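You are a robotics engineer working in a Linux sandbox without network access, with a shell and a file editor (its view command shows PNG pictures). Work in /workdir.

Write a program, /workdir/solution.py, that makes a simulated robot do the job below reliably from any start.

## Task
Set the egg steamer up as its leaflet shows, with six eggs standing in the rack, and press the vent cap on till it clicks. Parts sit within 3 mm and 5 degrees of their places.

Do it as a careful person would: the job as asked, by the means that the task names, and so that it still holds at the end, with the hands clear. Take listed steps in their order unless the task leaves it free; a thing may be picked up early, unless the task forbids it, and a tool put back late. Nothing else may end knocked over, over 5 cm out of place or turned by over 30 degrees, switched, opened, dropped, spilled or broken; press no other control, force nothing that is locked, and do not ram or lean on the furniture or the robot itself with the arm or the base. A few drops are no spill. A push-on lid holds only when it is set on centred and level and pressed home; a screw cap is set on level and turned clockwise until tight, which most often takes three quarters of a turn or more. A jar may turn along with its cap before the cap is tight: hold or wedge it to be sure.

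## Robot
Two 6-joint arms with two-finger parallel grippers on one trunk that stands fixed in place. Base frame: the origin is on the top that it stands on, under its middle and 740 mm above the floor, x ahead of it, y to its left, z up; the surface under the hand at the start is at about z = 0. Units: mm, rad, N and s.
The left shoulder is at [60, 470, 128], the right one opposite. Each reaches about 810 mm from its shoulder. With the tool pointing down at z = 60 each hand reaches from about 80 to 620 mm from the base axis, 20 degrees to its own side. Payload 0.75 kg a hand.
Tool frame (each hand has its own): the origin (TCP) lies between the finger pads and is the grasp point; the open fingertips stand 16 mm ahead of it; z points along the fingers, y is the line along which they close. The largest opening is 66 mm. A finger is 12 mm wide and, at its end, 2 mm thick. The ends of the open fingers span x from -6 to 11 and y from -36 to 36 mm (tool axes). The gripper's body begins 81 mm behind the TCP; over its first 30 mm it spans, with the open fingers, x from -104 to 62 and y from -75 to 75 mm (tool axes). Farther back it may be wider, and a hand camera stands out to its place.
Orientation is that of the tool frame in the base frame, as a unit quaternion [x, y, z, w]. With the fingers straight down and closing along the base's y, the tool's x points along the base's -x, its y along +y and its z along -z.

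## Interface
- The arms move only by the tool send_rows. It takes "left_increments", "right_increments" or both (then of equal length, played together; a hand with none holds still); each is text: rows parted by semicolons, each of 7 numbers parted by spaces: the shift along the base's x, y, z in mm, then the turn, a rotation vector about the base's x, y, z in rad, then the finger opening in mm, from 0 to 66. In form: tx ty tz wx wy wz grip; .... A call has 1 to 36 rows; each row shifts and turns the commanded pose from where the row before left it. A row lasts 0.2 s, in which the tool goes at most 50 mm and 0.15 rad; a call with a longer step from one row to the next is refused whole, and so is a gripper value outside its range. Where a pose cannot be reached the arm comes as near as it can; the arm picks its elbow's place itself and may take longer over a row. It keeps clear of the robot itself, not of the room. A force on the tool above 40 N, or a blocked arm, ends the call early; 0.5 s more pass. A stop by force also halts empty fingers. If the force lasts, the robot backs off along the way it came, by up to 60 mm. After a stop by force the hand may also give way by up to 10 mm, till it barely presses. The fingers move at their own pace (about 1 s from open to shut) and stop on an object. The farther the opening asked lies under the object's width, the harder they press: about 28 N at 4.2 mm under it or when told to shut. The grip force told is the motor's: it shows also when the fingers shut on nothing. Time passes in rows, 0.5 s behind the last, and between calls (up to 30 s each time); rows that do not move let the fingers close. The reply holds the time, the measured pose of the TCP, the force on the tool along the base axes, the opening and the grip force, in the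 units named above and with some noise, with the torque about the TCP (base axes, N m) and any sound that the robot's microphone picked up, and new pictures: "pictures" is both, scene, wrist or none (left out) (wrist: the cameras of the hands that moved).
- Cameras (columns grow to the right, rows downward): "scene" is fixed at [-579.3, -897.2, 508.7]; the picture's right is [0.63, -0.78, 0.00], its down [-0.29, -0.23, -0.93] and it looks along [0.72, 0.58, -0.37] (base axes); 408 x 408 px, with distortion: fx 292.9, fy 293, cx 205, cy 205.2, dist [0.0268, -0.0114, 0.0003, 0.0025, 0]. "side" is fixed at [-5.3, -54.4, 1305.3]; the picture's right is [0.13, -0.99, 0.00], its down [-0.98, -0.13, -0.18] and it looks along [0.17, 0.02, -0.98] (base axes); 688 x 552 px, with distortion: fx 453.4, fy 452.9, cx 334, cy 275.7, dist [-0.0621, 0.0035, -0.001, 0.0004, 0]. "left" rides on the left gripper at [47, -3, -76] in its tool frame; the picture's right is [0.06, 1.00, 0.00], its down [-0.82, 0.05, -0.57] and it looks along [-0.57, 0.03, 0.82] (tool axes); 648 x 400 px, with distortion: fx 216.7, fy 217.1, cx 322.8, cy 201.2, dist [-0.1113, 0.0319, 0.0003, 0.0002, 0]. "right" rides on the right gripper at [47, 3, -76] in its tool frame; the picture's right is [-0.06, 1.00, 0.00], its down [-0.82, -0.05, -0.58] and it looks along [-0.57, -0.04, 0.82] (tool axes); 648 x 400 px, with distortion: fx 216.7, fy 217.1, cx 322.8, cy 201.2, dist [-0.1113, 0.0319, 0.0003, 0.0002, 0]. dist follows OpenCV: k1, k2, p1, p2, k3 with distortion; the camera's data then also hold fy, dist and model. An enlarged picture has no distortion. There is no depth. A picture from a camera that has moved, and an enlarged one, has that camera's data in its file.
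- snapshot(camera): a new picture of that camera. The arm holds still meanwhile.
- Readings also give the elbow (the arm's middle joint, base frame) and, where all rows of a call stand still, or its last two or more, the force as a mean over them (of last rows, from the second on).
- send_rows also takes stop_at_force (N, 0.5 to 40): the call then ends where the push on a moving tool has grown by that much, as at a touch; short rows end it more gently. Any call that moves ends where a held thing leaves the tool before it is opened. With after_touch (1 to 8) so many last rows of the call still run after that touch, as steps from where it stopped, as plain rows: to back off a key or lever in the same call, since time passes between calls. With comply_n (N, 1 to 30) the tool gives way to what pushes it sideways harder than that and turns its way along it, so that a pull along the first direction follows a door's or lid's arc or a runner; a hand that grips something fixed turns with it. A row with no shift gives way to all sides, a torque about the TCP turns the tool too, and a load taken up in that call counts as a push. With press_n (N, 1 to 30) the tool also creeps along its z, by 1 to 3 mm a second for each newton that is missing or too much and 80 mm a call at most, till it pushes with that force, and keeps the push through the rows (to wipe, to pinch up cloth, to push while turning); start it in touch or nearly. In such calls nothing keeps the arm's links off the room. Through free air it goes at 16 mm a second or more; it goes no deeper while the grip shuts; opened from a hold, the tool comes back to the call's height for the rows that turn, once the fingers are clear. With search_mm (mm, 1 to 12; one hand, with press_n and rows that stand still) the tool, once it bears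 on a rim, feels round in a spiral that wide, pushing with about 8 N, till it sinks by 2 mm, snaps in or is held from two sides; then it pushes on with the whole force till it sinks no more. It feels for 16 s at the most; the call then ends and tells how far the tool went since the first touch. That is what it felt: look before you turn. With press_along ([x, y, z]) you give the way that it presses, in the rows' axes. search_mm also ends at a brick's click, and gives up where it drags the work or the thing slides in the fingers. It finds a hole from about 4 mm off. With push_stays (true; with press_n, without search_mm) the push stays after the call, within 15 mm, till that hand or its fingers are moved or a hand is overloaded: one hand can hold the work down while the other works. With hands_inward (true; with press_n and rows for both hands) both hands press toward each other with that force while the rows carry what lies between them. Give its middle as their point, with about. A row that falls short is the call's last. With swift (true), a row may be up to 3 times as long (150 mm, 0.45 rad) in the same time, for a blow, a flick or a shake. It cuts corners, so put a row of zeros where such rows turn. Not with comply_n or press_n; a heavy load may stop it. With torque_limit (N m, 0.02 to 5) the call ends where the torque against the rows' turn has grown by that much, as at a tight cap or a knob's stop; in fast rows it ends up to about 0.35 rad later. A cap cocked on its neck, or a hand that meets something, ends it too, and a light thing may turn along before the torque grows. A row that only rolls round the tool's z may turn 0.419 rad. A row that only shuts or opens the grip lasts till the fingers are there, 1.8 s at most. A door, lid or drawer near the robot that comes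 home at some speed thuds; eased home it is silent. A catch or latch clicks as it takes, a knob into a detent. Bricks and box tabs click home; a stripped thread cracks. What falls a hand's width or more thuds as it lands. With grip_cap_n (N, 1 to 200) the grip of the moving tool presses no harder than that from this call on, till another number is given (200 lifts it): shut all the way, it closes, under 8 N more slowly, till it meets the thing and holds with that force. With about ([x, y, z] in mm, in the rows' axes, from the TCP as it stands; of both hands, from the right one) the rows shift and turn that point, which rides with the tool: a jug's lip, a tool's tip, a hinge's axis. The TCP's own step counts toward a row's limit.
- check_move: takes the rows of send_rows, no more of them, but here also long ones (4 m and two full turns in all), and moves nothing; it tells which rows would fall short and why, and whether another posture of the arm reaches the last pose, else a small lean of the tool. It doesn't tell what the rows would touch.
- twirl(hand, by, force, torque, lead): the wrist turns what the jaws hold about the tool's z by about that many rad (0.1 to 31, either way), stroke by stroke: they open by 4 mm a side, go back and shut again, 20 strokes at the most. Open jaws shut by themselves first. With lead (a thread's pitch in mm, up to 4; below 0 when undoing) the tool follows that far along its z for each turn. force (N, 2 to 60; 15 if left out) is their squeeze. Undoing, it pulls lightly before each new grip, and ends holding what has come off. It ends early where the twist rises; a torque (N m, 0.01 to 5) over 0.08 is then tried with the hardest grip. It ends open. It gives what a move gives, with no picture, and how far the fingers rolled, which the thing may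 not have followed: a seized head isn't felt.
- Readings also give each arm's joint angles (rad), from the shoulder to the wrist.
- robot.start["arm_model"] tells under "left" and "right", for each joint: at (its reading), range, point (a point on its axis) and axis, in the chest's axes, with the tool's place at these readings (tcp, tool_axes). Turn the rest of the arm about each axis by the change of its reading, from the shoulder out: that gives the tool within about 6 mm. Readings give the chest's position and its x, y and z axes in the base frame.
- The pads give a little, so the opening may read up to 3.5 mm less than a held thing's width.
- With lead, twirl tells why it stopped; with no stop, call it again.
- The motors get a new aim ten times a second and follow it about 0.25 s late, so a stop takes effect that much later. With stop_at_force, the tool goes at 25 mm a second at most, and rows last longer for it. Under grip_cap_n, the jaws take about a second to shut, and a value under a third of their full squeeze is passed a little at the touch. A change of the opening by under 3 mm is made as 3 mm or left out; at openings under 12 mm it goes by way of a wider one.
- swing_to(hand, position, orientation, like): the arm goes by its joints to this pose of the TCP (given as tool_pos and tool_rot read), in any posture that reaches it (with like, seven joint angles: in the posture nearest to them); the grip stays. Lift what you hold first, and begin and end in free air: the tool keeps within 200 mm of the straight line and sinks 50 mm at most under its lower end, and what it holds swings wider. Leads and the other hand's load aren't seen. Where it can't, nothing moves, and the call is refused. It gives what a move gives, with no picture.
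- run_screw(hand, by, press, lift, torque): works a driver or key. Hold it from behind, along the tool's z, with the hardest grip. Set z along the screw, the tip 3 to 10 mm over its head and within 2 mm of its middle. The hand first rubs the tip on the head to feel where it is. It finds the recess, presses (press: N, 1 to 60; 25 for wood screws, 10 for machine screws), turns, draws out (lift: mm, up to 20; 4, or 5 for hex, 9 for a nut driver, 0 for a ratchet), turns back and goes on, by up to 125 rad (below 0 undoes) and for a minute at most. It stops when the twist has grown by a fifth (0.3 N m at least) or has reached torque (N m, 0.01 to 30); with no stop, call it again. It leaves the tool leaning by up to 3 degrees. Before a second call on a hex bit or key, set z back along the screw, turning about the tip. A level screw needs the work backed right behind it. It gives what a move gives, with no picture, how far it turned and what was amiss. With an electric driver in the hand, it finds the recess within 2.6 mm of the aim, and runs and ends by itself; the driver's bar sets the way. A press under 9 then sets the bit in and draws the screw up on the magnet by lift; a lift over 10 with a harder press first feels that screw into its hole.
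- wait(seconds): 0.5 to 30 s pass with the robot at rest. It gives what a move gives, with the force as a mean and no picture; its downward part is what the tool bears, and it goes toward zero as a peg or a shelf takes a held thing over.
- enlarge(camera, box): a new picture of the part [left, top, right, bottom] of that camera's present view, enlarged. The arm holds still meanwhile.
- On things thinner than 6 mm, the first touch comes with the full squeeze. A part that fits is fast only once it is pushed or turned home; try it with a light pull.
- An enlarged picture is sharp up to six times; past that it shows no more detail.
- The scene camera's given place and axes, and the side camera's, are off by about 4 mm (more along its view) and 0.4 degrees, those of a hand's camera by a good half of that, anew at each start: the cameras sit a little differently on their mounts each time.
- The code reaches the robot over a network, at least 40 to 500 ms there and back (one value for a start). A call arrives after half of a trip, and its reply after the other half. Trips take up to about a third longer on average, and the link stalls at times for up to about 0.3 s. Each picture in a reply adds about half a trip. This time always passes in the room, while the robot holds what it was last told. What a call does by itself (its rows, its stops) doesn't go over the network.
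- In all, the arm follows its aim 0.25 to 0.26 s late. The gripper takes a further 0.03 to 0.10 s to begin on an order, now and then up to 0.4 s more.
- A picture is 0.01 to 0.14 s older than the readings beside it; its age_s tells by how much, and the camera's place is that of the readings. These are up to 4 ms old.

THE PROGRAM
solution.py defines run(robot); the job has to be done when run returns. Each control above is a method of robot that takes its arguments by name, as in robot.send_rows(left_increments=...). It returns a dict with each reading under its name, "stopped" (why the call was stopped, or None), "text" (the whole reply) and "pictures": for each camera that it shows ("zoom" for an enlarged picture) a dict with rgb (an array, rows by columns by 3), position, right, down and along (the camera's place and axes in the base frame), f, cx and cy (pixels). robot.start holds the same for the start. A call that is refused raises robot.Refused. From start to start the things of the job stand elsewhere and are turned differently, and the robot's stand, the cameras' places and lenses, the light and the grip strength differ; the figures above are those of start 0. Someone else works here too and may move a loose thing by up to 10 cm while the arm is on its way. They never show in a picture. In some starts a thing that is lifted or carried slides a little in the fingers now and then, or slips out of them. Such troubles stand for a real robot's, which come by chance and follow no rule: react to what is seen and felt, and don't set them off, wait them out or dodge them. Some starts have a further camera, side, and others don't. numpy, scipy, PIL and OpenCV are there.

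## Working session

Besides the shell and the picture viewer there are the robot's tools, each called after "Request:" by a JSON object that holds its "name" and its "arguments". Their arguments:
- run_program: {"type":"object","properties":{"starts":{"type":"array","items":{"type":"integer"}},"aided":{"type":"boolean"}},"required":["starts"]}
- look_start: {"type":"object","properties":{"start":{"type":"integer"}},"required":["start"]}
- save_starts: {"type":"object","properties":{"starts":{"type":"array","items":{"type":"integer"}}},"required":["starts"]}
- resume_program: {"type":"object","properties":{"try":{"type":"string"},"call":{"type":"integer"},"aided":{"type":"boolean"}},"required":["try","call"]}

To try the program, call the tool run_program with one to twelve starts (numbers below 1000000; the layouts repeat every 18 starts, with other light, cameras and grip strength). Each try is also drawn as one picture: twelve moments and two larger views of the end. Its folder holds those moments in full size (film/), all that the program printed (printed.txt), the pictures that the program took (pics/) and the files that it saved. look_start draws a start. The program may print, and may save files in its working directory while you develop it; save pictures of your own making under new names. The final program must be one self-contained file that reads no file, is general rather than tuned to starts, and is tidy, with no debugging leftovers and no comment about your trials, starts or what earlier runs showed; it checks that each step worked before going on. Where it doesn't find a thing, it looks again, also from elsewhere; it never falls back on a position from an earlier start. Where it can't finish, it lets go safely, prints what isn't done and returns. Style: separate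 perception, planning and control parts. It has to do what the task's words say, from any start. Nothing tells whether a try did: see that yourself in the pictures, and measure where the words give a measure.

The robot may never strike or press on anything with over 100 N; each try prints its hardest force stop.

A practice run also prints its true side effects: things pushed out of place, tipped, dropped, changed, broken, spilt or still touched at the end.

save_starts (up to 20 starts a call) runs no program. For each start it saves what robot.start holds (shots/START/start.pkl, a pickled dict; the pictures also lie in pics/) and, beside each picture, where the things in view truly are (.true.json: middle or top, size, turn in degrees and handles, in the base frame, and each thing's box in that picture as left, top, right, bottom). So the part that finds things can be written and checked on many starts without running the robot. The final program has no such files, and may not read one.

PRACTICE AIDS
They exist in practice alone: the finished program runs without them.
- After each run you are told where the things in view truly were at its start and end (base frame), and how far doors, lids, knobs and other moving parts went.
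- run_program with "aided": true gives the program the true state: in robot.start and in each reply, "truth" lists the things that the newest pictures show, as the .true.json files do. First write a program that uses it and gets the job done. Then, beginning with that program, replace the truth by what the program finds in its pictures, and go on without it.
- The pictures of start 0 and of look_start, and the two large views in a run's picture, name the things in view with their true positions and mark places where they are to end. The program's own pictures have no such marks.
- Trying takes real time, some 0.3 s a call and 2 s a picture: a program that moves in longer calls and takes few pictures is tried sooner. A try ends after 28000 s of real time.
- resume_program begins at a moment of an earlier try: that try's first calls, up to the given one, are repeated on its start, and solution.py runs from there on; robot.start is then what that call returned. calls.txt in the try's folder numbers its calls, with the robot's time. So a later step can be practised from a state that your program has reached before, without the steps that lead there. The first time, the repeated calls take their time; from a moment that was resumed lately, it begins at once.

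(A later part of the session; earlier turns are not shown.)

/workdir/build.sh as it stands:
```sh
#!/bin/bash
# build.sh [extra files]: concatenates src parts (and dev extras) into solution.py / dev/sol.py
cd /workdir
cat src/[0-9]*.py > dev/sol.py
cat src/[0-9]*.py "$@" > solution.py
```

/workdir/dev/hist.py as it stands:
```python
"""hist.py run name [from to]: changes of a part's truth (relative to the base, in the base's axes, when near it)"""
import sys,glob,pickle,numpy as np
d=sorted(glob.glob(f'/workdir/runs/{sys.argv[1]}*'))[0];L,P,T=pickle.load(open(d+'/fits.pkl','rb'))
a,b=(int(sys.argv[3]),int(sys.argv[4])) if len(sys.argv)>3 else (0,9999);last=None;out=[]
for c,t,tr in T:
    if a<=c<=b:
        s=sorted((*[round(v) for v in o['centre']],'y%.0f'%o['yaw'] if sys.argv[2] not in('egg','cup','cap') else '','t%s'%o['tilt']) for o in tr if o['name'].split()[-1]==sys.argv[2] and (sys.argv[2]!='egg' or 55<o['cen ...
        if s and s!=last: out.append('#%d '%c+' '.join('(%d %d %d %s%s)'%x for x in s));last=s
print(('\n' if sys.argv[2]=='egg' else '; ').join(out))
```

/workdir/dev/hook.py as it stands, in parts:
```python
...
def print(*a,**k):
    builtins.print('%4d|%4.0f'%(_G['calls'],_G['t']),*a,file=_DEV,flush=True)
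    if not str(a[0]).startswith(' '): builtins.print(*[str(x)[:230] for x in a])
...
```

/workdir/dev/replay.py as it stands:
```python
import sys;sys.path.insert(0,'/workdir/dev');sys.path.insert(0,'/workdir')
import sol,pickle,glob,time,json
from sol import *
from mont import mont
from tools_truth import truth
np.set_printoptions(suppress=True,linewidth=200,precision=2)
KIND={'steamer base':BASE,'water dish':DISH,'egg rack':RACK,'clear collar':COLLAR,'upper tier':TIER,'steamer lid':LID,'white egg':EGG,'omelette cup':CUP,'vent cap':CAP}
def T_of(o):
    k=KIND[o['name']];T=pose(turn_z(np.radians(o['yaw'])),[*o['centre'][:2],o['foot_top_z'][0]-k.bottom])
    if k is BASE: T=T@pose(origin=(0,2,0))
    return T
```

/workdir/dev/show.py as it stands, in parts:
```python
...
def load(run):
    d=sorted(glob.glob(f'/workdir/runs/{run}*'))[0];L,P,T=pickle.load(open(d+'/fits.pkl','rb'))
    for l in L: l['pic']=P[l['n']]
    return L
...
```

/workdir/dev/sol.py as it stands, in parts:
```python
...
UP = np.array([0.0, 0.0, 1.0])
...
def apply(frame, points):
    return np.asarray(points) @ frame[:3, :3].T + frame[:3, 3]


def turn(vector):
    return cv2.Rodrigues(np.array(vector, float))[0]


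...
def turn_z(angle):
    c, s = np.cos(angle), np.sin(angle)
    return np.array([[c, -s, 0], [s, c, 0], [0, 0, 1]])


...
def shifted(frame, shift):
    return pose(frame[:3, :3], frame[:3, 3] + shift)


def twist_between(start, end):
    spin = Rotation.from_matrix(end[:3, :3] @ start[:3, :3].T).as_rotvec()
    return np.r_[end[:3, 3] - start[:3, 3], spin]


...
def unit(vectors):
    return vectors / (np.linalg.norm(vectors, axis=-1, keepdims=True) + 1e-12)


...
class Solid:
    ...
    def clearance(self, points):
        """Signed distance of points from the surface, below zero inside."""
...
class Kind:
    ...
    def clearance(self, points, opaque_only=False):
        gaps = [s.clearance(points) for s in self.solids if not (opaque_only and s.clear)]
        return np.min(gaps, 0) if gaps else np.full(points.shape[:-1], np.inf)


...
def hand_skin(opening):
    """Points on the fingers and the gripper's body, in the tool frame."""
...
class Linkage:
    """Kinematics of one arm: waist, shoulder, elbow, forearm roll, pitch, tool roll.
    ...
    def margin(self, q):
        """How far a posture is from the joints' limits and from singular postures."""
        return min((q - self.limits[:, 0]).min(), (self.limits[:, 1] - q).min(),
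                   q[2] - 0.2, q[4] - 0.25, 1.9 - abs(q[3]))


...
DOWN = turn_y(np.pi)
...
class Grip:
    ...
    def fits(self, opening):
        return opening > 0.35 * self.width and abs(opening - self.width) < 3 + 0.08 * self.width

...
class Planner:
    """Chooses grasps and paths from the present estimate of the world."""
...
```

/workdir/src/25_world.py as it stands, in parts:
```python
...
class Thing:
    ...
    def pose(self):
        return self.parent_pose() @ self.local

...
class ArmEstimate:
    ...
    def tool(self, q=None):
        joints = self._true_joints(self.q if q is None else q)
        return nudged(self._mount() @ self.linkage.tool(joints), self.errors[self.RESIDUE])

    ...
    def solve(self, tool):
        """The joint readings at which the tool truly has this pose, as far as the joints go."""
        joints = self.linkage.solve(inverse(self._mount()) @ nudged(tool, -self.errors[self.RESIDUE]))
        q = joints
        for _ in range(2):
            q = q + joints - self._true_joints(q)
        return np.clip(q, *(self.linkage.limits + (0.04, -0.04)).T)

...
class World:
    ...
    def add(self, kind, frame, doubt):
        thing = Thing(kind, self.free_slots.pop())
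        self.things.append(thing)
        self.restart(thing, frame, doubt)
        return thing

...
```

Request:
{"name": "run_program", "arguments": {"starts": [0,7,10,13], "aided": true}}

```text
start 0: the program ran to its end; ended at 887 s after 414 calls; force stops 0; side effects: none; picture: runs/027_start0/film.png
truly, at the start (base frame, mm): steamer base middle [219.0, -226.0, 26.0], turned 75.0 degrees; water dish middle [253.0, -21.0, 10.0], turned -179.0 degrees; egg rack middle [420.0, 24.0, 17.0], turned -89.0 degrees; clear collar middle [270.0, -458.0, 30.0], turned 4.0 degrees; upper tier middle [443.0, -490.0, 18.0], turned -88.0 degrees; omelette cup middle [454.0, -711.0, 13.0], turned -17.0 degrees; omelette cup middle [307.0, -627.0, 13.0], turned -129.0 degrees; steamer lid middle [448.0, -221.0, 32.0], turned -88.0 degrees; white egg middle [281.0, 254.0, 36.0], turned 0.0 degrees; white egg middle [126.0, 192.0, 28.0], turned 103.0 degrees; white egg middle [483.0, 203.0, 28.0], turned -133.0 degrees; white egg middle [200.0, 77.0, 28.0], turned 175.0 degrees; white egg middle [296.0, 124.0, 28.0], turned 8.0 degrees; white egg middle [129.0, 112.0, 28.0], turned -76.0 degrees; vent cap middle [113.0, -638.0, 8.0], turned 142.0 degrees; funnel middle [425.0, 407.0, 61.0], turned -90.0 degrees
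truly, at the end (base frame, mm): steamer base middle [219.0, -226.0, 26.0], turned 75.0 degrees; water dish middle [217.0, -227.0, 31.0], turned -105.0 degrees; egg rack middle [216.0, -225.0, 60.0], turned 75.0 degrees; clear collar middle [217.0, -226.0, 73.0], turned 75.0 degrees; upper tier middle [217.0, -226.0, 114.0], turned -105.0 degrees; omelette cup middle [230.0, -179.0, 113.0], turned -179.0 degrees; omelette cup middle [204.0, -274.0, 113.0], turned -143.0 degrees; steamer lid middle [216.0, -227.0, 139.0], turned -105.0 degrees; white egg middle [229.0, -290.0, 63.0], turned 179.0 degrees; white egg middle [260.0, -176.0, 63.0], turned -153.0 degrees; white egg middle [173.0, -275.0, 62.0], turned 45.0 degrees; white egg middle [188.0, -218.0, 61.0], turned 15.0 degrees; white egg middle [204.0, -161.0, 63.0], turned -88.0 degrees; white egg middle [244.0, -233.0, 63.0], turned 87.0 degrees; vent cap middle [216.0, -227.0, 169.0], turned 7.0 degrees; whipper base middle [299.0, 700.0, 72.0], turned -90.0 degrees
The steamer is set up and its vent cap has clicked.
cpu 156 t 887 calls 414

start 7: the program ran to its end; ended at 980 s after 419 calls; force stops 0; side effects: none; picture: runs/027_start7/film.png
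truly, at the start (base frame, mm): steamer base middle [173.0, -60.0, 26.0], turned -104.0 degrees; water dish middle [268.0, 175.0, 10.0], turned -89.0 degrees; egg rack middle [425.0, 185.0, 17.0], turned -92.0 degrees; clear collar middle [166.0, -309.0, 30.0], turned 161.0 degrees; upper tier middle [404.0, -302.0, 18.0], turned -86.0 degrees; omelette cup middle [204.0, -486.0, 13.0], turned 121.0 degrees; omelette cup middle [430.0, -504.0, 13.0], turned 48.0 degrees; steamer lid middle [409.0, -59.0, 32.0], turned 106.0 degrees; white egg middle [131.0, 341.0, 28.0], turned 69.0 degrees; white egg middle [569.0, 316.0, 28.0], turned 87.0 degrees; white egg middle [399.0, 404.0, 36.0], turned 0.0 degrees; white egg middle [117.0, 181.0, 28.0], turned -17.0 degrees; white egg middle [340.0, 346.0, 36.0], turned 0.0 degrees; white egg middle [600.0, 229.0, 28.0], turned -117.0 degrees; vent cap middle [642.0, -415.0, 8.0], turned -108.0 degrees; steamer leaflet middle [639.0, -50.0, 133.0], turned -90.0 degrees
truly, at the end (base frame, mm): steamer base middle [173.0, -60.0, 26.0], turned -104.0 degrees; water dish middle [176.0, -60.0, 31.0], turned -104.0 degrees; egg rack middle [176.0, -61.0, 60.0], turned -104.0 degrees; clear collar middle [176.0, -61.0, 73.0], turned 76.0 degrees; upper tier middle [176.0, -62.0, 114.0], turned 76.0 degrees; omelette cup middle [189.0, -13.0, 113.0], turned -161.0 degrees; omelette cup middle [163.0, -110.0, 113.0], turned 170.0 degrees; steamer lid middle [176.0, -63.0, 139.0], turned 76.0 degrees; white egg middle [148.0, -53.0, 61.0], turned 106.0 degrees; white egg middle [219.0, -11.0, 63.0], turned 178.0 degrees; white egg middle [189.0, -125.0, 61.0], turned 46.0 degrees; white egg middle [204.0, -68.0, 62.0],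 turned 21.0 degrees; white egg middle [133.0, -110.0, 61.0], turned -104.0 degrees; white egg middle [163.0, 4.0, 62.0], turned 166.0 degrees; vent cap middle [176.0, -63.0, 169.0], turned -44.0 degrees; whipper base middle [298.0, 850.0, 72.0], turned -90.0 degrees
Trying again, as the water dish cannot be set down as it is held.
Trying again, as the water dish cannot be set down as it is held.
Trying again, as the upper tier is not in its place.
The steamer is set up and its vent cap has clicked.
cpu 154 t 980 calls 419

start 10: the program ran to its end; ended at 866 s after 416 calls; force stops 0; side effects: none; picture: runs/027_start10/film.png
truly, at the start (base frame, mm): steamer base middle [243.0, 9.0, 26.0], turned 176.0 degrees; water dish middle [177.0, 214.0, 10.0], turned 87.0 degrees; egg rack middle [377.0, 225.0, 17.0], turned -103.0 degrees; clear collar middle [178.0, -212.0, 30.0], turned 1.0 degrees; upper tier middle [500.0, -364.0, 18.0], turned -20.0 degrees; omelette cup middle [277.0, -339.0, 13.0], turned -57.0 degrees; omelette cup middle [278.0, -483.0, 13.0], turned -52.0 degrees; steamer lid middle [450.0, -69.0, 32.0], turned -90.0 degrees; white egg middle [290.0, 443.0, 36.0], turned -2.0 degrees; white egg middle [349.0, 441.0, 36.0], turned -2.0 degrees; white egg middle [98.0, 327.0, 22.0], turned 41.0 degrees; white egg middle [287.0, 385.0, 36.0], turned -2.0 degrees; white egg middle [175.0, 394.0, 28.0], turned 15.0 degrees; white egg middle [414.0, 524.0, 28.0], turned -94.0 degrees; vent cap middle [202.0, -430.0, 8.0], turned 99.0 degrees; wooden egg stand middle [348.0, 412.0, 11.0], turned -2.0 degrees
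truly, at the end (base frame, mm): steamer base middle [243.0, 9.0, 26.0], turned 176.0 degrees; water dish middle [242.0, 8.0, 31.0], turned 176.0 degrees; egg rack middle [243.0, 7.0, 60.0], turned -4.0 degrees; clear collar middle [243.0, 6.0, 73.0], turned -4.0 degrees; upper tier middle [243.0, 6.0, 114.0], turned -4.0 degrees; omelette cup middle [293.0, 3.0, 113.0], turned -120.0 degrees; omelette cup middle [193.0, 10.0, 113.0], turned 77.0 degrees; steamer lid middle [243.0, 6.0, 139.0], turned -4.0 degrees; white egg middle [304.0, 32.0, 63.0], turned -54.0 degrees; white egg middle [300.0, -26.0, 61.0], turned 56.0 degrees; white egg middle [183.0, -18.0, 62.0], turned 175.0 degrees; white egg middle [245.0, 36.0, 63.0], turned -23.0 degrees; white egg middle [241.0, -22.0, 61.0], turned -34.0 degrees; white egg middle [186.0, 40.0, 62.0], turned -94.0 degrees; vent cap middle [243.0, 6.0, 169.0], turned -114.0 degrees; whipper bowl middle [280.0, 695.0, 38.0], turned -90.0 degrees
Trying again, as the egg rack is not in its place.
Trying again, as the upper tier is not in its place.
Trying again, as the upper tier is not in its place.
The steamer is set up and its vent cap has clicked.
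cpu 170 t 866 calls 416

start 13: the program ran to its end; ended at 683 s after 298 calls; force stops 0; side effects: none; picture: runs/027_start13/film.png
truly, at the start (base frame, mm): steamer base middle [190.0, -130.0, 26.0], turned 3.0 degrees; water dish middle [145.0, 66.0, 10.0], turned 85.0 degrees; egg rack middle [429.0, 118.0, 17.0], turned -88.0 degrees; clear collar middle [239.0, -366.0, 30.0], turned -89.0 degrees; upper tier middle [451.0, -372.0, 18.0], turned -101.0 degrees; omelette cup middle [132.0, -598.0, 13.0], turned 0.0 degrees; omelette cup middle [296.0, -555.0, 13.0], turned 11.0 degrees; steamer lid middle [421.0, -100.0, 32.0], turned -99.0 degrees; white egg middle [281.0, 354.0, 36.0], turned 0.0 degrees; white egg middle [554.0, 292.0, 28.0], turned -156.0 degrees; white egg middle [307.0, 220.0, 28.0], turned -129.0 degrees; white egg middle [235.0, 205.0, 28.0], turned 159.0 degrees; white egg middle [108.0, 215.0, 28.0], turned 131.0 degrees; white egg middle [399.0, 296.0, 36.0], turned 0.0 degrees; vent cap middle [373.0, -521.0, 8.0], turned -150.0 degrees; steamer leaflet middle [641.0, -30.0, 133.0], turned -91.0 degrees
truly, at the end (base frame, mm): steamer base middle [190.0, -130.0, 26.0], turned 3.0 degrees; water dish middle [188.0, -128.0, 31.0], turned 3.0 degrees; egg rack middle [189.0, -129.0, 60.0], turned 3.0 degrees; clear collar middle [239.0, -366.0, 30.0], turned -89.0 degrees; upper tier middle [451.0, -372.0, 18.0], turned -101.0 degrees; omelette cup middle [132.0, -598.0, 13.0], turned 0.0 degrees; omelette cup middle [296.0, -555.0, 13.0], turned 11.0 degrees; steamer lid middle [421.0, -100.0, 32.0], turned -99.0 degrees; white egg middle [129.0, -103.0, 63.0], turned 78.0 degrees; white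 egg middle [250.0, -156.0, 63.0], turned -75.0 degrees; white egg middle [191.0, -158.0, 63.0], turned 80.0 degrees; white egg middle [188.0, -100.0, 62.0], turned 66.0 degrees; white egg middle [72.0, 295.0, 21.0], turned -121.0 degrees; white egg middle [247.0, -98.0, 61.0], turned -177.0 degrees; vent cap middle [373.0, -521.0, 8.0], turned -150.0 degrees; whipper base middle [299.0, 800.0, 72.0], turned -90.0 degrees
Trying again, as the egg is not where it was seen.
Trying again, as the left hand was out of reach.
Trying again, as the left hand was out of reach.
Trying again, as the left hand was out of reach.
Trying again, as the left hand was out of reach.
Trying again, as the left hand was out of reach.
Trying again, as the left hand was out of reach.
Trying again, as the left hand was out of reach.
Trying again, as the left hand was out of reach.
Trying again, as the left hand was out of reach.
Stopped, as the egg could not be set in its place. Not done: egg, clear collar, upper tier, omelette cup, omelette cup, lid, vent cap.
cpu 161 t 683 calls 298
```

```bash
cd /workdir && grep -nE "PLAN|Trying|OFF|SLIDE|ADJUST|REPLY|drag" runs/027_start13/dev.txt | cut -c1-260 | sed -n '8,24p'; python dev/hist.py 027_start13 "white egg" | head -20
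```

```text
362: 152| 347  PLAN egg [398. 298.  31.] left cost 9.7 tilt 0.20 
420: 172| 398  PLAN egg [552. 295.  27.] left cost 20.0 tilt 0.00 RELAY [225.   25.   25.5]
439: 189| 434  PLAN egg [225.  25.  26.] right cost 6.6 tilt 0.00 
496: 213| 487  PLAN egg [279. 355.  31.] left cost 13.2 tilt 0.20 
557: 234| 535  PLAN egg [ 72. 291.  22.] left cost 42.6 tilt 0.53 RELAY [100.   75.   25.5]
572: 240| 552    REPLY None {'left hand out of reach, approached as far as the arm can': "row 3 (row 3: the arm would meet the robot's body; short by 11.0 mm and 0.0 rad)"} [-0.8, 1.9, 4.2] [-0.6, -0.5, -0.7]
573: 240| 552 Trying again, as the left hand was out of reach.
574: 241| 555  PLAN egg [ 72. 290.  22.] left cost 47.8 tilt 0.52 RELAY [100.   75.   25.5]
589: 247| 567    REPLY None {'left hand out of reach, approached as far as the arm can': "row 2 (row 2: the arm would meet the robot's body; short by 3.0 mm and 0.0 rad)"} [0.2, -0.6, 3.8] [0.0, -0.5, 0.0]
590: 247| 567 Trying again, as the left hand was out of reach.
591: 248| 570  PLAN egg [ 72. 290.  22.] left cost 53.9 tilt 0.52 RELAY [100.   75.   25.5]
606: 254| 581    REPLY None {'left hand out of reach, approached as far as the arm can': "row 3 (row 3: the arm would meet the robot's body; short by 11.0 mm and 0.0 rad)"} [-1.0, -0.2, 4.0] [0.3, 0.3, 0.5]
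607: 254| 581 Trying again, as the left hand was out of reach.
608: 255| 584  PLAN egg [ 72. 290.  22.] left cost 60.2 tilt 0.53 RELAY [100.   75.   25.5]
623: 261| 595    REPLY None {'left hand out of reach, approached as far as the arm can': "row 2 (row 2: the arm would meet the robot's body; short by 5.0 mm and 0.0 rad)"} [-0.9, -0.4, 4.2] [0.1, 0.2, 0.3]
624: 261| 595 Trying again, as the left hand was out of reach.
625: 262| 598  PLAN egg [ 72. 291.  22.] left cost 66.5 tilt 0.53 RELAY [100.   75.   25.5]
```

```bash
cd /workdir && for s in 0 7 10; do echo == $s; grep -E "PLAN (water|upper)|RELAY|Trying|OFF|SLIDE|ADJUST|REPLY|drag|SEATED (water|egg rack|clear|upper|lid|vent)" runs/027_start$s/dev.txt | cut -c1-150; done
```

```text
== 0
  54| 128  PLAN water dish [258. -25.  -1.] right cost 11.7 tilt 0.24 
  79| 177  SEATED water dish [-0.9 -0.5 -0.1] [1.3 0.4] lean 0.3 yaw 0.2
 101| 223  SEATED egg rack [-0.4  0.3  0.2] [0.6 0.5] lean 0.2 yaw 0.1
 141| 307  ADJUST egg rack [-2.5  2.4 43.5]
 150| 326       drag calls 2 wanted [3.8 1.9 0. ] miss [-0.  -0.2  0.5]
 154| 332  SEATED egg rack [0.1 0.2 0.2] [0.4 0.4] lean 0.2 yaw 0.1
 196| 421  PLAN egg [491. 196.  25.] left cost 18.3 tilt 0.00 RELAY [275.    0.   25.5]
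 242| 535  PLAN egg [291. 250.  30.] left cost 20.2 tilt 0.00 RELAY [275.    0.   25.5]
 305| 669  SEATED clear collar [ 0.2  0.1 -0.2] [0.4 0.2] lean 0.2 yaw 0.2
 305| 669  PLAN upper tier [ 442. -497.   -0.] right cost 2.0 tilt 0.00 
 324| 707  SEATED upper tier [-0.6  0.1  0.8] [0.7 2. ] lean 0.8 yaw -0.1
 385| 826  SEATED lid [ 0.2 -0.2 -1.4] [ 0.3 -0.6] lean 0.6 yaw -0.0
 408| 872    REPLY None {'heard': 'snap'} [-0.1, -0.3, -0.7] [-1.2, 0.1, 16.8]
 413| 881  SEATED vent cap [-0.1  0.1 -1.4] [ 0.1 -1.4] lean 0.2 yaw 0.0
== 7
  19|  13  PLAN water dish [269. 175.   0.] left cost 15.4 tilt 0.24 
  34| 106 Trying again, as the water dish cannot be set down as it is held.
  42| 128  PLAN water dish [100. 700.   0.] left cost 16.2 tilt 0.28 
  51| 142 Trying again, as the water dish cannot be set down as it is held.
  62| 168  PLAN water dish [100. 700.   0.] left cost 16.2 tilt 0.28 
  96| 248  SEATED water dish [ 0.2 -0.5 -0. ] [0.6 0.4] lean 0.3 yaw 0.1
 119| 298  SEATED egg rack [ 0.2 -0.1  0.1] [0.5 0.2] lean 0.1 yaw 0.3
 180| 432  ADJUST egg rack [ 1.3  1.  43.4]
 191| 460       drag calls 3 wanted [ 0.4 -1.2  0. ] miss [0.1 0.  0.1]
 195| 466  SEATED egg rack [ 0.2 -0.1  0.2] [0.4 0.5] lean 0.2 yaw -0.2
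 286| 674  SEATED clear collar [-0.  -0.3 -0.6] [ 0.4 -0.2] lean 0.2 yaw -0.1
 286| 674  PLAN upper tier [ 411. -300.    0.] right cost 2.0 tilt 0.00 
 305| 716  OFF upper tier [ 0.  -0.1  1.1] [0.1 2.3] lean 0.8 yaw 0.0
 305| 716 Trying again, as the upper tier is not in its place.
 306| 720  PLAN upper tier [182. -62.  97.] right cost 2.2 tilt 0.02 
 326| 766  SEATED upper tier [-0.   0.   0.4] [0.1 1.4] lean 0.7 yaw -0.1
 392| 914  SEATED lid [ 0.7  0.8 -1.5] [ 1.2 -0.2] lean 0.7 yaw -0.2
 413| 962    REPLY None {'heard': 'snap'} [-0.3, 0.0, -0.1] [0.1, -0.3, 11.4]
 418| 971  SEATED vent cap [ 0.3 -0.  -2.9] [ 0.3 -2.8] lean 0.4 yaw 0.0
== 10
  18|  11  PLAN water dish [178. 216.   0.] left cost 13.6 tilt 0.24 
  51| 131  SEATED water dish [-0.3 -0.3  1.9] [0.6 3.2] lean 0.8 yaw 0.3
  73| 175  SEATED egg rack [ 0.  -0.3  0.1] [0.3 0.3] lean 0.1 yaw 0.1
 198| 429  ADJUST egg rack [ 0.1 -3.4 43.3]
 207| 448       drag calls 4 wanted [ 0.6 -4.   0. ] miss [ 0.4 -0.1  0.1]
 211| 456  SLIDE egg rack [-1.2 -0.2  0.3] [1.3 0.5] lean 0.2 yaw 0.1
 211| 456 Trying again, as the egg rack is not in its place.
 212| 459  ADJUST egg rack [-1.2 -0.2 43.3]
 222| 479       drag calls 5 wanted [-0.8 -0.3  0. ] miss [ 0.6  0.1 -0.3]
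 226| 486  SEATED egg rack [-0.7 -0.1  0.2] [0.8 0.5] lean 0.2 yaw 0.0
 256| 556  SEATED clear collar [-0.   0.6 -0.1] [0.7 0.3] lean 0.2 yaw 0.1
 256| 556  PLAN upper tier [ 500. -366.    0.] right cost 1.9 tilt 0.00 
 277| 599  OFF upper tier [0.3 0.2 1.1] [0.4 2.7] lean 0.9 yaw -0.0
 277| 599 Trying again, as the upper tier is not in its place.
 278| 603  PLAN upper tier [245.   6.  97.] right cost 2.0 tilt 0.02 
 299| 638  OFF upper tier [-0.1 -0.3  1.1] [0.3 2.7] lean 0.9 yaw 0.0
 299| 638 Trying again, as the upper tier is not in its place.
 300| 642  PLAN upper tier [244.   6.  97.] right cost 2.0 tilt 0.02 
 320| 674  SEATED upper tier [0.2 0.1 1. ] [0.5 2.8] lean 1.0 yaw 0.3
 389| 808  SEATED lid [ 0.3 -0.1 -0.9] [0.5 0.4] lean 0.9 yaw -0.2
 410| 847    REPLY None {'heard': 'snap'} [-0.9, -0.2, -0.6] [2.1, 10.6, 10.9]
 415| 857  SEATED vent cap [-0.   0.  -1.4] [ 0.  -1.4] lean 0.1 yaw 0.0
```

```bash
cd /workdir && cat dev/hist.py; python - <<'EOF'
import pickle,numpy as np
L,P,T=pickle.load(open('runs/027_start13/fits.pkl','rb'))
for c,t,tr in T:
    e=[o for o in tr if o['name']=='white egg' and np.hypot(o['centre'][0]-90,o['centre'][1]-250)<90]
    if e and c<240: print(c,[(o['centre'],o.get('tilt')) for o in e],end=' | ')
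EOF
echo; grep -nE "PLAN|Trying" runs/027_start13/dev.txt | head -9 | cut -c1-120
```

```text
"""hist.py run name [from to]: changes of a part's truth (relative to the base, in the base's axes, when near it)"""
import sys,glob,pickle,numpy as np
d=sorted(glob.glob(f'/workdir/runs/{sys.argv[1]}*'))[0];L,P,T=pickle.load(open(d+'/fits.pkl','rb'))
a,b=(int(sys.argv[3]),int(sys.argv[4])) if len(sys.argv)>3 else (0,9999);last=None;out=[]
for c,t,tr in T:
    if a<=c<=b:
        s=sorted((*[round(v) for v in o['centre']],'y%.0f'%o['yaw'] if sys.argv[2] not in('egg','cup','cap') else '','t%s'%o['tilt']) for o in tr if o['name'].split()[-1]==sys.argv[2] and (sys.argv[2]!='egg' or 55<o['centre'][2]<66))
        if s and s!=last: out.append('#%d '%c+' '.join('(%d %d %d %s%s)'%x for x in s));last=s
print(('\n' if sys.argv[2]=='egg' else '; ').join(out))
3 [([108.0, 215.0, 28.0], 0)] | 4 [([108.0, 215.0, 28.0], 0)] | 5 [([108.0, 215.0, 28.0], 0)] | 6 [([108.0, 215.0, 28.0], 0)] | 7 [([108.0, 215.0, 28.0], 0)] | 8 [([108.0, 215.0, 28.0], 0)] | 9 [([108.0, 215.0, 28.0], 0)] | 10 [([108.0, 215.0, 28.0], 0)] | 11 [([108.0, 215.0, 28.0], 0)] | 12 [([108.0, 215.0, 28.0], 0)] | 13 [([108.0, 215.0, 28.0], 0)] | 14 [([108.0, 215.0, 28.0], 0)] | 15 [([108.0, 215.0, 28.0], 0)] | 16 [([108.0, 215.0, 28.0], 0)] | 17 [([108.0, 215.0, 28.0], 0)] | 18 [([108.0, 215.0, 28.0], 0)] | 20 [([108.0, 215.0, 28.0], 0)] | 22 [([108.0, 215.0, 28.0], 0)] | 24 [([108.0, 215.0, 28.0], 0)] | 26 [([108.0, 215.0, 28.0], 0)] | 29 [([108.0, 215.0, 28.0], 0)] | 33 [([108.0, 215.0, 28.0], 0)] | 35 [([108.0, 215.0, 28.0], 0)] | 37 [([108.0, 215.0, 28.0], 0)] | 42 [([108.0, 215.0, 28.0], 0)] | 46 [([108.0, 215.0, 28.0], 0)] | 49 [([108.0, 215.0, 28.0], 0)] | 51 [([108.0, 215.0, 28.0], 0)] | 53 [([108.0, 215.0, 28.0], 0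)] | 55 [([108.0, 215.0, 28.0], 0)] | 58 [([108.0, 215.0, 28.0], 0)] | 62 [([108.0, 215.0, 28.0], 0)] | 64 [([108.0, 215.0, 28.0], 0)] | 66 [([108.0, 215.0, 28.0], 0)] | 71 [([108.0, 215.0, 28.0], 0)] | 76 [([108.0, 215.0, 28.0], 0)] | 79 [([108.0, 215.0, 28.0], 0)] | 85 [([108.0, 215.0, 28.0], 0)] | 87 [([108.0, 215.0, 28.0], 0)] | 89 [([108.0, 215.0, 28.0], 0)] | 94 [([108.0, 215.0, 28.0], 0)] | 98 [([108.0, 215.0, 28.0], 0)] | 101 [([108.0, 215.0, 28.0], 0)] | 104 [([108.0, 215.0, 28.0], 0)] | 109 [([108.0, 215.0, 28.0], 0)] | 111 [([108.0, 215.0, 28.0], 0)] | 113 [([108.0, 215.0, 28.0], 0)] | 117 [([108.0, 215.0, 28.0], 0)] | 121 [([108.0, 215.0, 28.0], 0)] | 123 [([108.0, 215.0, 28.0], 0)] | 126 [([108.0, 215.0, 28.0], 0)] | 130 [([108.0, 215.0, 28.0], 0)] | 132 [([108.0, 215.0, 28.0], 0)] | 134 [([108.0, 215.0, 28.0], 0)] | 136 [([108.0, 215.0, 28.0], 0)] | 140 [([108.0, 215.0, 28.0], 0)] | 142 [([108.0, 215.0, 28.0], 0)] | 145 [([72.0, 295.0, 21.0], 99)] | 148 [([72.0, 295.0, 21.0], 99)] | 149 [([72.0, 295.0, 21.0], 99)] | 150 [([72.0, 295.0, 21.0], 99)] | 151 [([72.0, 295.0, 21.0], 99)] | 152 [([72.0, 295.0, 21.0], 99)] | 154 [([72.0, 295.0, 21.0], 99)] | 157 [([72.0, 295.0, 21.0], 99)] | 161 [([72.0, 295.0, 21.0], 99)] | 163 [([72.0, 295.0, 21.0], 99)] | 165 [([72.0, 295.0, 21.0], 99)] | 168 [([72.0, 295.0, 21.0], 99)] | 172 [([72.0, 295.0, 21.0], 99)] | 174 [([72.0, 295.0, 21.0], 99)] | 177 [([72.0, 295.0, 21.0], 99)] | 181 [([72.0, 295.0, 21.0], 99)] | 183 [([72.0, 295.0, 21.0], 99)] | 185 [([72.0, 295.0, 21.0], 99)] | 187 [([72.0, 295.0, 21.0], 99)] | 192 [([72.0, 295.0, 21.0], 99)] | 195 [([72.0, 295.0, 21.0], 99)] | 201 [([72.0, 295.0, 21.0], 99)] | 203 [([72.0, 295.0, 21.0], 99)] | 205 [([72.0, 295.0, 21.0], 99)] | 209 [([72.0, 295.0, 21.0], 99)] | 213 [([72.0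, 295.0, 21.0], 99)] | 217 [([72.0, 295.0, 21.0], 99)] | 220 [([72.0, 295.0, 21.0], 99)] | 224 [([72.0, 295.0, 21.0], 99)] | 226 [([72.0, 295.0, 21.0], 99)] | 228 [([72.0, 295.0, 21.0], 99)] | 230 [([72.0, 295.0, 21.0], 99)] | 234 [([72.0, 295.0, 21.0], 99)] | 236 [([72.0, 295.0, 21.0], 99)] | 239 [([72.0, 295.0, 21.0], 99)] | 
57:  18|  12  PLAN water dish [146.  69.   0.] right cost 11.1 tilt 0.24 
137:  46| 118  PLAN egg rack [434. 117.   1.] left cost 18.0 tilt 0.00 RELAY [225.  75.   0.]
183:  73| 184  PLAN egg rack [225.  75.   0.] right cost 5.5 tilt 0.00 
230:  98| 244  PLAN egg [235. 205.  28.] left cost 11.2 tilt 0.20 
284: 121| 296  PLAN egg [307. 220.  27.] left cost 14.5 tilt 0.40 
338: 140| 333  PLAN egg [107. 214.  27.] left cost 8.5 tilt 0.20 
345: 145| 342 Trying again, as the egg is not where it was seen.
362: 152| 347  PLAN egg [398. 298.  31.] left cost 9.7 tilt 0.20 
420: 172| 398  PLAN egg [552. 295.  27.] left cost 20.0 tilt 0.00 RELAY [225.   25.   25.5]
```

```bash
cd /workdir && python - <<'EOF'
import pickle,numpy as np,sys
sys.path.insert(0,'dev')
from sol import *
np.set_printoptions(suppress=True,precision=2,linewidth=200)
for n in range(18):
    s=pickle.load(open(f'shots/{n}/start.pkl','rb'));print(n,Linkage(s,'left').shoulder.round(),end='; ')
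print()
M=pickle.load(open('runs/027_start13/moves.pkl','rb'))
for m in M:
    if 234<m['call']<256: print(m['call'],m['n'],m['q'],'way',m['way'][:3].round())
EOF
python dev/show.py 027_start13 142 145 236 239 -n
```

```text
0 [ 60. 470. 128.]; 1 [ 60. 470. 128.]; 2 [ 60. 470. 128.]; 3 [ 60. 470. 128.]; 4 [ 60. 470. 128.]; 5 [ 60. 470. 128.]; 6 [ 60. 470. 128.]; 7 [ 60. 470. 128.]; 8 [ 60. 470. 128.]; 9 [ 60. 470. 128.]; 10 [ 60. 470. 128.]; 11 [ 60. 470. 128.]; 12 [ 60. 470. 128.]; 13 [ 60. 470. 128.]; 14 [ 60. 470. 128.]; 15 [ 60. 470. 128.]; 16 [ 60. 470. 128.]; 17 [ 60. 470. 128.]; 
235 7 [-2.51 -0.53  2.49  0.57  1.29 -1.35] way [-145.  383.  -78.]
238 4 [-2.1  -0.4   2.59  0.67  0.89 -1.18] way [ 32. -34. -40.]
241 3 [-2.09 -0.49  2.51  0.61  1.03 -1.06] way [ 0.  0. 45.]
242 7 [-2.46 -0.55  2.49  0.57  1.27 -1.34] way [-30.  34.  13.]
245 4 [-2.09 -0.4   2.58  0.68  0.88 -1.18] way [ 31. -32. -42.]
248 3 [-2.1  -0.5   2.51  0.61  1.03 -1.07] way [ 0.  0. 45.]
249 7 [-2.47 -0.56  2.49  0.57  1.28 -1.35] way [-28.  35.  11.]
252 4 [-2.11 -0.41  2.59  0.69  0.9  -1.21] way [ 31. -32. -44.]
255 3 [-2.12 -0.51  2.52  0.62  1.04 -1.08] way [ 0.  0. 45.]
```

View /workdir/runs/027_start13/film.png

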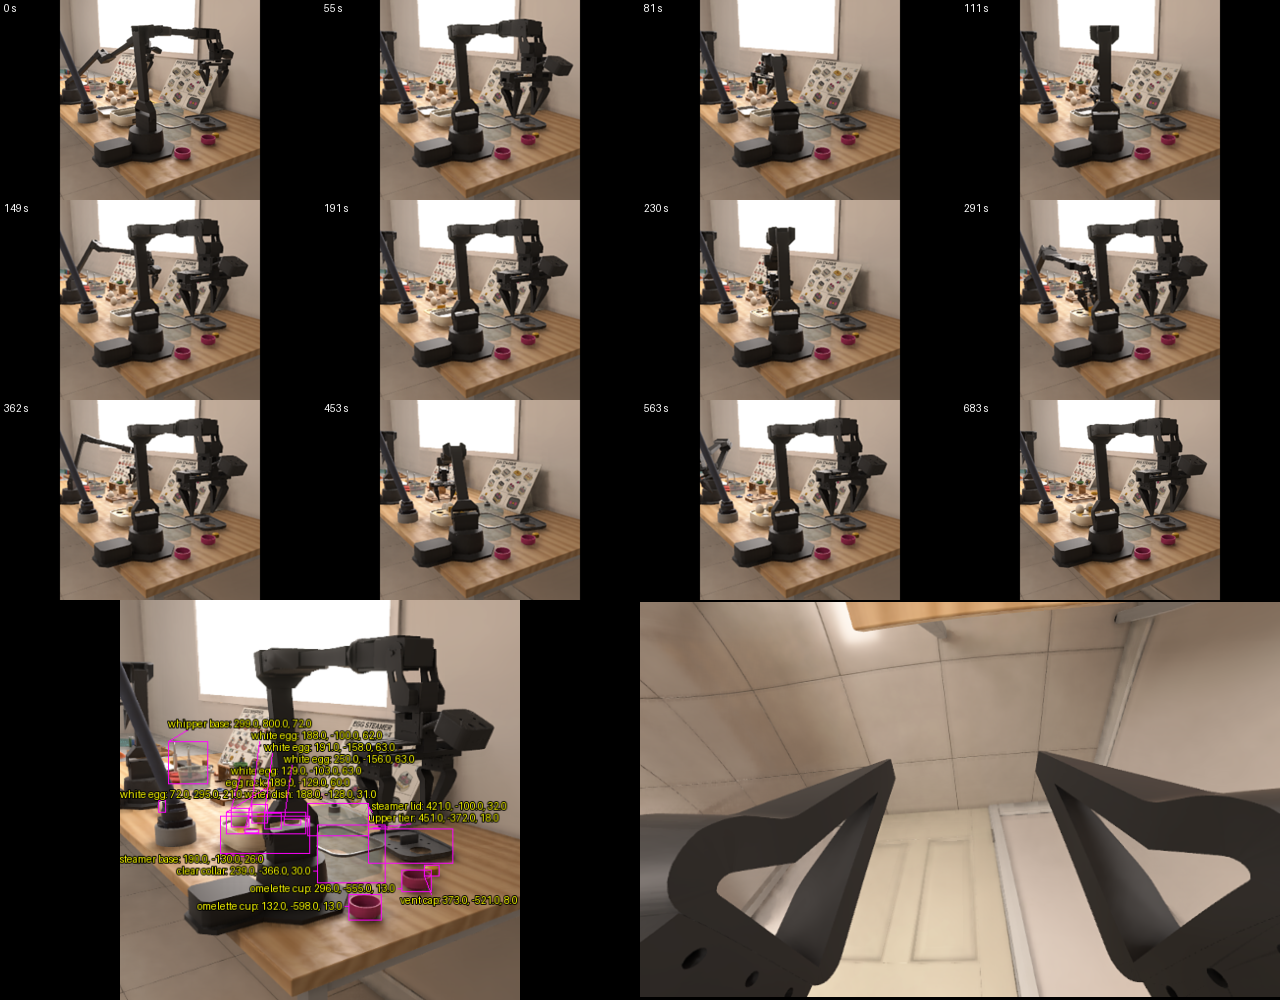

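```bash
cd /workdir && dev/lg 027_start13 236 239 | cut -c1-130 | head -14; python dev/show.py 027_start13 142 145 236 239
```

```text
 236 #236 left egg wide sc 0.77 wk 0.72 seen 1.00 [-2.3 4 -4.1] [3.5 -8.3 -5.1]
 236 #236 left egg wide sc 0.65 wk 0.49 seen 1.00 [-0.7 2 -1.1] [19.8 -6.3 -54.9]
 236 #236 left egg wide sc 0.79 wk 0.73 seen 1.00 [-0.4 0 1.3] [-11.8 13.4 53.6]
 236 #236 left egg wide sc 0.96 wk 0.91 seen 1.00 [-0.6 0.4 1.1] [-16.7 -13.1 -4.6]
 236 #236 left egg wide sc 0.95 wk 0.91 seen 1.00 [-0.4 0.3 0.9] [-2.5 -16.7 -63.6]
 236 #236 left egg wide sc 0.41 wk 0.26 seen 1.00 [-0.2 6.4 -0.7] [-11.1 24.9 29.9]
 236 #236 left egg wide sc 0.72 wk 0.66 seen 1.00 [-1.7 2.9 0.5] [4.7 0.7 -3.5]
 236 #236 left egg sc 0.60 wk 0.52 seen 1.00 [0.1 -1.1 1.3] [-0.6 1.9 1.3]
 236 #236 left egg wide sc 0.62 wk 0.55 seen 1.00 [0 -0.9 1.5] [-1.2 0.7 1.8]
 236 -> egg | err [-1.4 -2.3 2.1] lean 73 tt 99 ye 0.0
 237 fingers (60,) 59.6 0.1
 239 #239 left egg sc 0.58 wk 0.51 seen 1.00 [0 -0.3 0.1] [-0.4 0.4 0.4]
 239 #239 left egg wide sc 0.57 wk 0.51 seen 1.00 [0.1 -0.4 0] [-0.5 -0.5 0.2]
 239 -> egg | err [-1.4 -2.5 2.1] lean 73 tt 99 ye 0.0
```

View /workdir/tmp/m0.png

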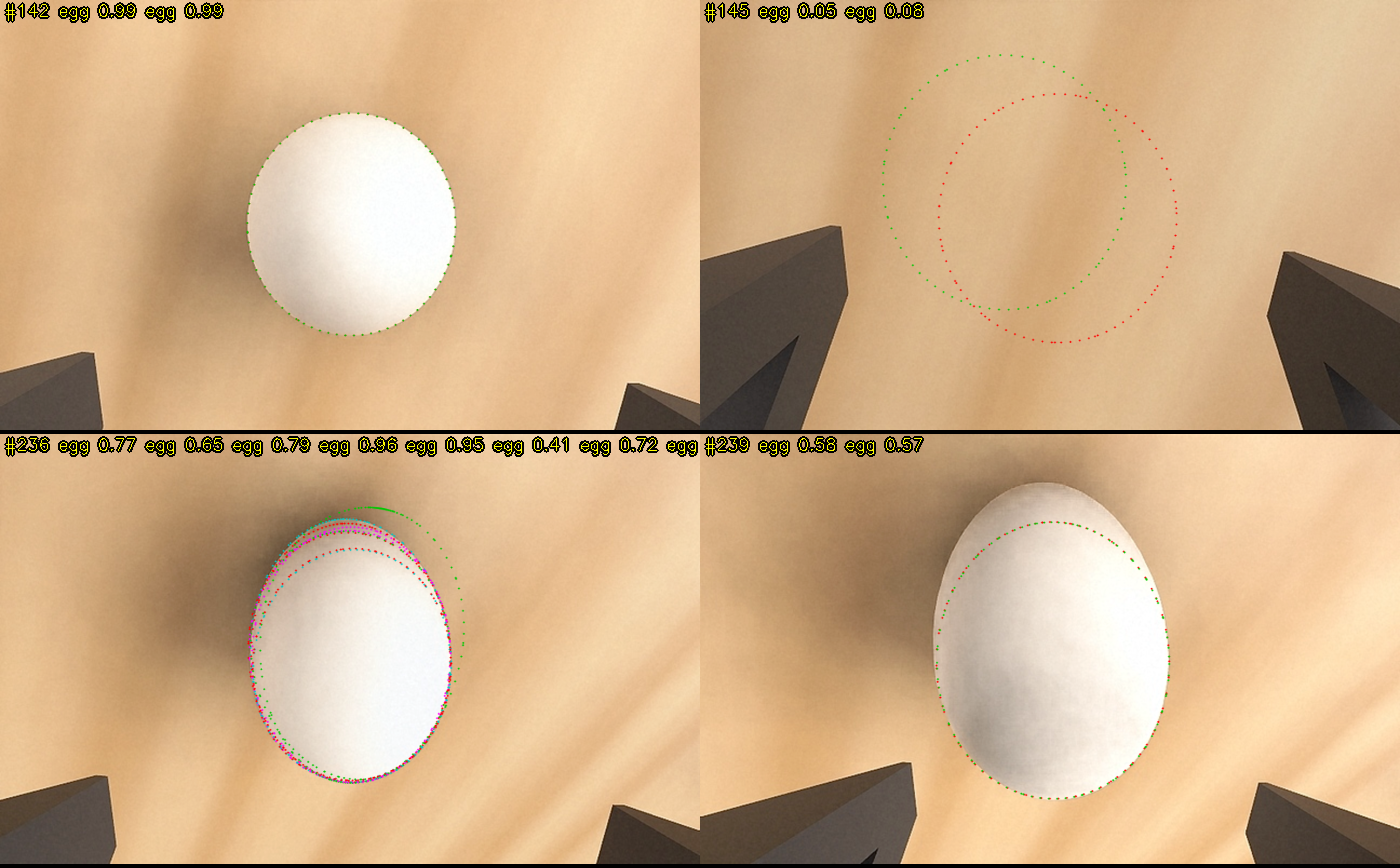

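```bash
cd /workdir && cat > dev/x_self.py <<'EOF'

import pickle
def run(robot):
    rng=np.random.default_rng(1);out=[]
    for hand in ('left','right'):
        L=Linkage(robot.start,hand);T0=L.start_tool
        n=0
        while n<260:
            side=1 if hand=='left' else -1
            if rng.random()<.7:
                a=rng.uniform(-2.2,1.8)*side;r=rng.uniform(110,290);p=L.shoulder*(1,1,0)+turn_z(a)@(r,0,0)+rng.choice([15,25,60,120,200])*UP
            else: p=np.array([rng.uniform(-20,190),rng.uniform(-40,190)*side,rng.choice([15,25,60,120,200])])
            d=rng.uniform(0,6.3);T=pose(turn(rng.uniform(0,1)*np.array([np.cos(d),np.sin(d),0]))@turn_z(rng.uniform(0,6.3))@DOWN,p)
            q=L.solve(T)
            if L.margin(q)<.06 or apply(T,hand_skin(60))[:,2].min()<1 or np.abs(twist_between(L.tool(q),T)).max()>.01: continue
            n+=1
            up=shifted(T,unit((T[:3,3]-L.shoulder)*(1,1,0))*max(0,330-np.hypot(*(T[:2,3]-L.shoulder[:2])))+(230-p[2])*UP)
            qs=list(np.linspace(L.solve(T0),L.solve(up),8))+list(np.linspace(L.solve(up),q,7))[1:]
            Ts=[L.tool(x) for x in qs]
            rows=';'.join('%.2f %.2f %.2f %.4f %.4f %.4f 60'%tuple(twist_between(a,b)) for a,b in zip(Ts,Ts[1:]))
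            try:
                r=robot.check_move(**{hand+'_increments':rows});out.append((hand,qs,r['text']))
            except robot.Refused as e: out.append((hand,qs,'REF '+str(e)))
    pickle.dump(out,open('self.pkl','wb'))
    seen=set()
    for h,q,t in out:
        if len(t)//40 not in seen and len(seen)<6: seen.add(len(t)//40);print(t[:500])
EOF
./build.sh dev/x_self.py
```

```text
(no output)
```

Request:
{"name": "run_program", "arguments": {"starts": [13], "aided": true}}

```text
start 13: the program ran to its end; ended at 31 s after 520 calls; force stops 0; side effects: none; picture: runs/028_start13/film.png
truly, at the start (base frame, mm): steamer base middle [190.0, -130.0, 26.0], turned 3.0 degrees; water dish middle [145.0, 66.0, 10.0], turned 85.0 degrees; egg rack middle [429.0, 118.0, 17.0], turned -88.0 degrees; clear collar middle [239.0, -366.0, 30.0], turned -89.0 degrees; upper tier middle [451.0, -372.0, 18.0], turned -101.0 degrees; omelette cup middle [132.0, -598.0, 13.0], turned 0.0 degrees; omelette cup middle [296.0, -555.0, 13.0], turned 11.0 degrees; steamer lid middle [421.0, -100.0, 32.0], turned -99.0 degrees; white egg middle [281.0, 354.0, 36.0], turned 0.0 degrees; white egg middle [554.0, 292.0, 28.0], turned -156.0 degrees; white egg middle [307.0, 220.0, 28.0], turned -129.0 degrees; white egg middle [235.0, 205.0, 28.0], turned 159.0 degrees; white egg middle [108.0, 215.0, 28.0], turned 131.0 degrees; white egg middle [399.0, 296.0, 36.0], turned 0.0 degrees; vent cap middle [373.0, -521.0, 8.0], turned -150.0 degrees; steamer leaflet middle [641.0, -30.0, 133.0], turned -91.0 degrees
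truly, at the end (base frame, mm): steamer base middle [190.0, -130.0, 26.0], turned 3.0 degrees; water dish middle [145.0, 66.0, 10.0], turned 85.0 degrees; egg rack middle [429.0, 118.0, 17.0], turned -88.0 degrees; clear collar middle [239.0, -366.0, 30.0], turned -89.0 degrees; upper tier middle [451.0, -372.0, 18.0], turned -101.0 degrees; omelette cup middle [132.0, -598.0, 13.0], turned 0.0 degrees; omelette cup middle [296.0, -555.0, 13.0], turned 11.0 degrees; steamer lid middle [421.0, -100.0, 32.0], turned -99.0 degrees; white egg middle [281.0, 354.0, 36.0], turned 0.0 degrees; white egg middle [554.0, 292.0, 28.0], turned -156.0 degrees; white egg middle [307.0, 220.0, 28.0], turned -129.0 degrees; white egg middle [235.0, 205.0, 28.0], turned 159.0 degrees; white egg middle [108.0, 215.0, 28.0], turned 131.0 degrees; white egg middle [399.0, 296.0, 36.0], turned 0.0 degrees; vent cap middle [373.0, -521.0, 8.0], turned -150.0 degrees; steamer leaflet middle [641.0, -30.0, 133.0], turned -91.0 degrees
every row is in reach
left hand would fall short: row 13 (row 13: the arm would meet the robot's body; short by 39.0 mm and 0.0 rad; no clear posture reaches the last pose from here)
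left hand would fall short: row 7, 8, 9, 10, 11, 12, 13 (row 7: the arm would meet the robot's body; short by 43.0 mm and 0.349 rad; no clear posture reaches the last pose from here; it does with the tool turned by [-0.157, -0.175, 0.122] rad about the base axes)
left hand would fall short: row 13 (row 13: the arm would meet the robot's body; short by 9.0 mm and 0.0 rad; no clear posture reaches the last pose from here; it does with the tool turned by [0.192, 0.175, -0.052] rad about the base axes)
```

```bash
cd /workdir && cat > tmp/s1.py <<'EOF'
import pickle,re,sys
sys.path.insert(0,'dev')
from sol import *
np.set_printoptions(suppress=True,precision=2,linewidth=200)
D=pickle.load(open('runs/028_start13/self.pkl','rb'));s=pickle.load(open('shots/13/start.pkl','rb'))
from collections import Counter
print(Counter(re.sub(r'[-\d.]+','',t.split('(')[1].split(';')[0]) if '(' in t else t for h,q,t in D))
rows=[]
for h,qs,t in D:
    L=Linkage(s,h);m=re.search(r'short: row ([\d, ]+)',t);bad=[int(x) for x in m[1].replace(' ','').split(',') if x] if m else []
    for i,q in enumerate(qs):
        if i>=7 and (not bad or i<=bad[0]):
            T=L.tool(q);P=apply(T,hand_skin(60))
            foot=Planner.ARM_FOOT.clearance(P-L.shoulder*(1,1,0)).min();mast=Planner.MAST.clearance(P).min()
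            rows.append((i in bad,foot,mast,h,q,T))
pickle.dump(rows,open('tmp/self_rows.pkl','wb'))
for name,k,o in (('foot',1,2),('mast',2,1)):
    for lo,hi in zip([-99,-10,0,10,20,30,40,50,60,80],[-10,0,10,20,30,40,50,60,80,120]):
        r=[x[0] for x in rows if lo<=x[k]<hi and x[k]<x[o]];print(name,lo,hi,len(r),sum(r))
for x in rows:
    if x[0] and min(x[1],x[2])>12: print(x[3],'foot %.0f mast %.0f'%x[1:3],x[4],x[5][:3,3].round())
EOF
python tmp/s1.py | head -60
```

```text
Counter({'every row is in reach': 404, "row : the arm would meet the robot's body": 75, 'row : joint  at its end ': 36, 'row : the arm would meet the other arm': 4, 'row : the arm is stretched': 1})
foot -99 -10 39 22
foot -10 0 23 8
foot 0 10 19 3
foot 10 20 29 1
foot 20 30 41 1
foot 30 40 36 0
foot 40 50 43 0
foot 50 60 57 0
foot 60 80 114 0
foot 80 120 341 0
mast -99 -10 163 27
mast -10 0 62 1
mast 0 10 38 1
mast 10 20 70 0
mast 20 30 37 0
mast 30 40 90 3
mast 40 50 101 1
mast 50 60 56 0
mast 60 80 169 0
mast 80 120 254 1
left foot 318 mast 40 [-1.35  0.68  0.75 -0.15  2.18 -2.74] [125.  75. 230.]
left foot 246 mast 662 [0.63 0.41 1.31 0.6  2.01 3.12] [253. 738. 230.]
left foot 16 mast 377 [ 0.11 -0.16  2.42 -0.35  1.22  2.78] [190. 420.  60.]
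left foot 244 mast 720 [ 0.91  0.51  1.09  0.18  2.18 -2.83] [238. 748. 230.]
left foot 253 mast 39 [-1.9   0.26  1.31 -0.02  1.81 -0.01] [-50. 159. 230.]
left foot 20 mast 249 [-1.17  0.07  2.41  0.56  1.35  0.06] [195. 416.  60.]
left foot 204 mast 268 [-0.91  0.05  1.59  0.4   1.47  3.12] [318. 264. 230.]
right foot 234 mast 96 [1.2  0.57 1.06 0.27 2.27 0.76] [ 141. -150.  230.]
right foot 239 mast 688 [-0.99  0.56  1.16  0.58  2.23 -1.12] [ 308. -688.  230.]
right foot 190 mast 243 [ 0.53  0.05  1.77  0.86  1.47 -3.12] [ 236. -191.  230.]
right foot 234 mast 35 [ 1.49  0.55  1.05 -0.11  2.25  1.62] [ 104. -143.  230.]
right foot 234 mast 39 [ 1.93  0.55  1.08  0.29  2.24 -1.25] [ -96. -179.  230.]
right foot 241 mast 713 [-0.77  0.55  1.07 -0.27  2.25  2.75] [ 265. -729.  230.]
right foot 240 mast 624 [-0.75  0.22  1.4   0.39  1.75  3.14] [ 345. -636.  230.]
right foot 241 mast 749 [-1.32  0.53  1.11 -0.37  2.21 -0.07] [  84. -799.  230.]
```

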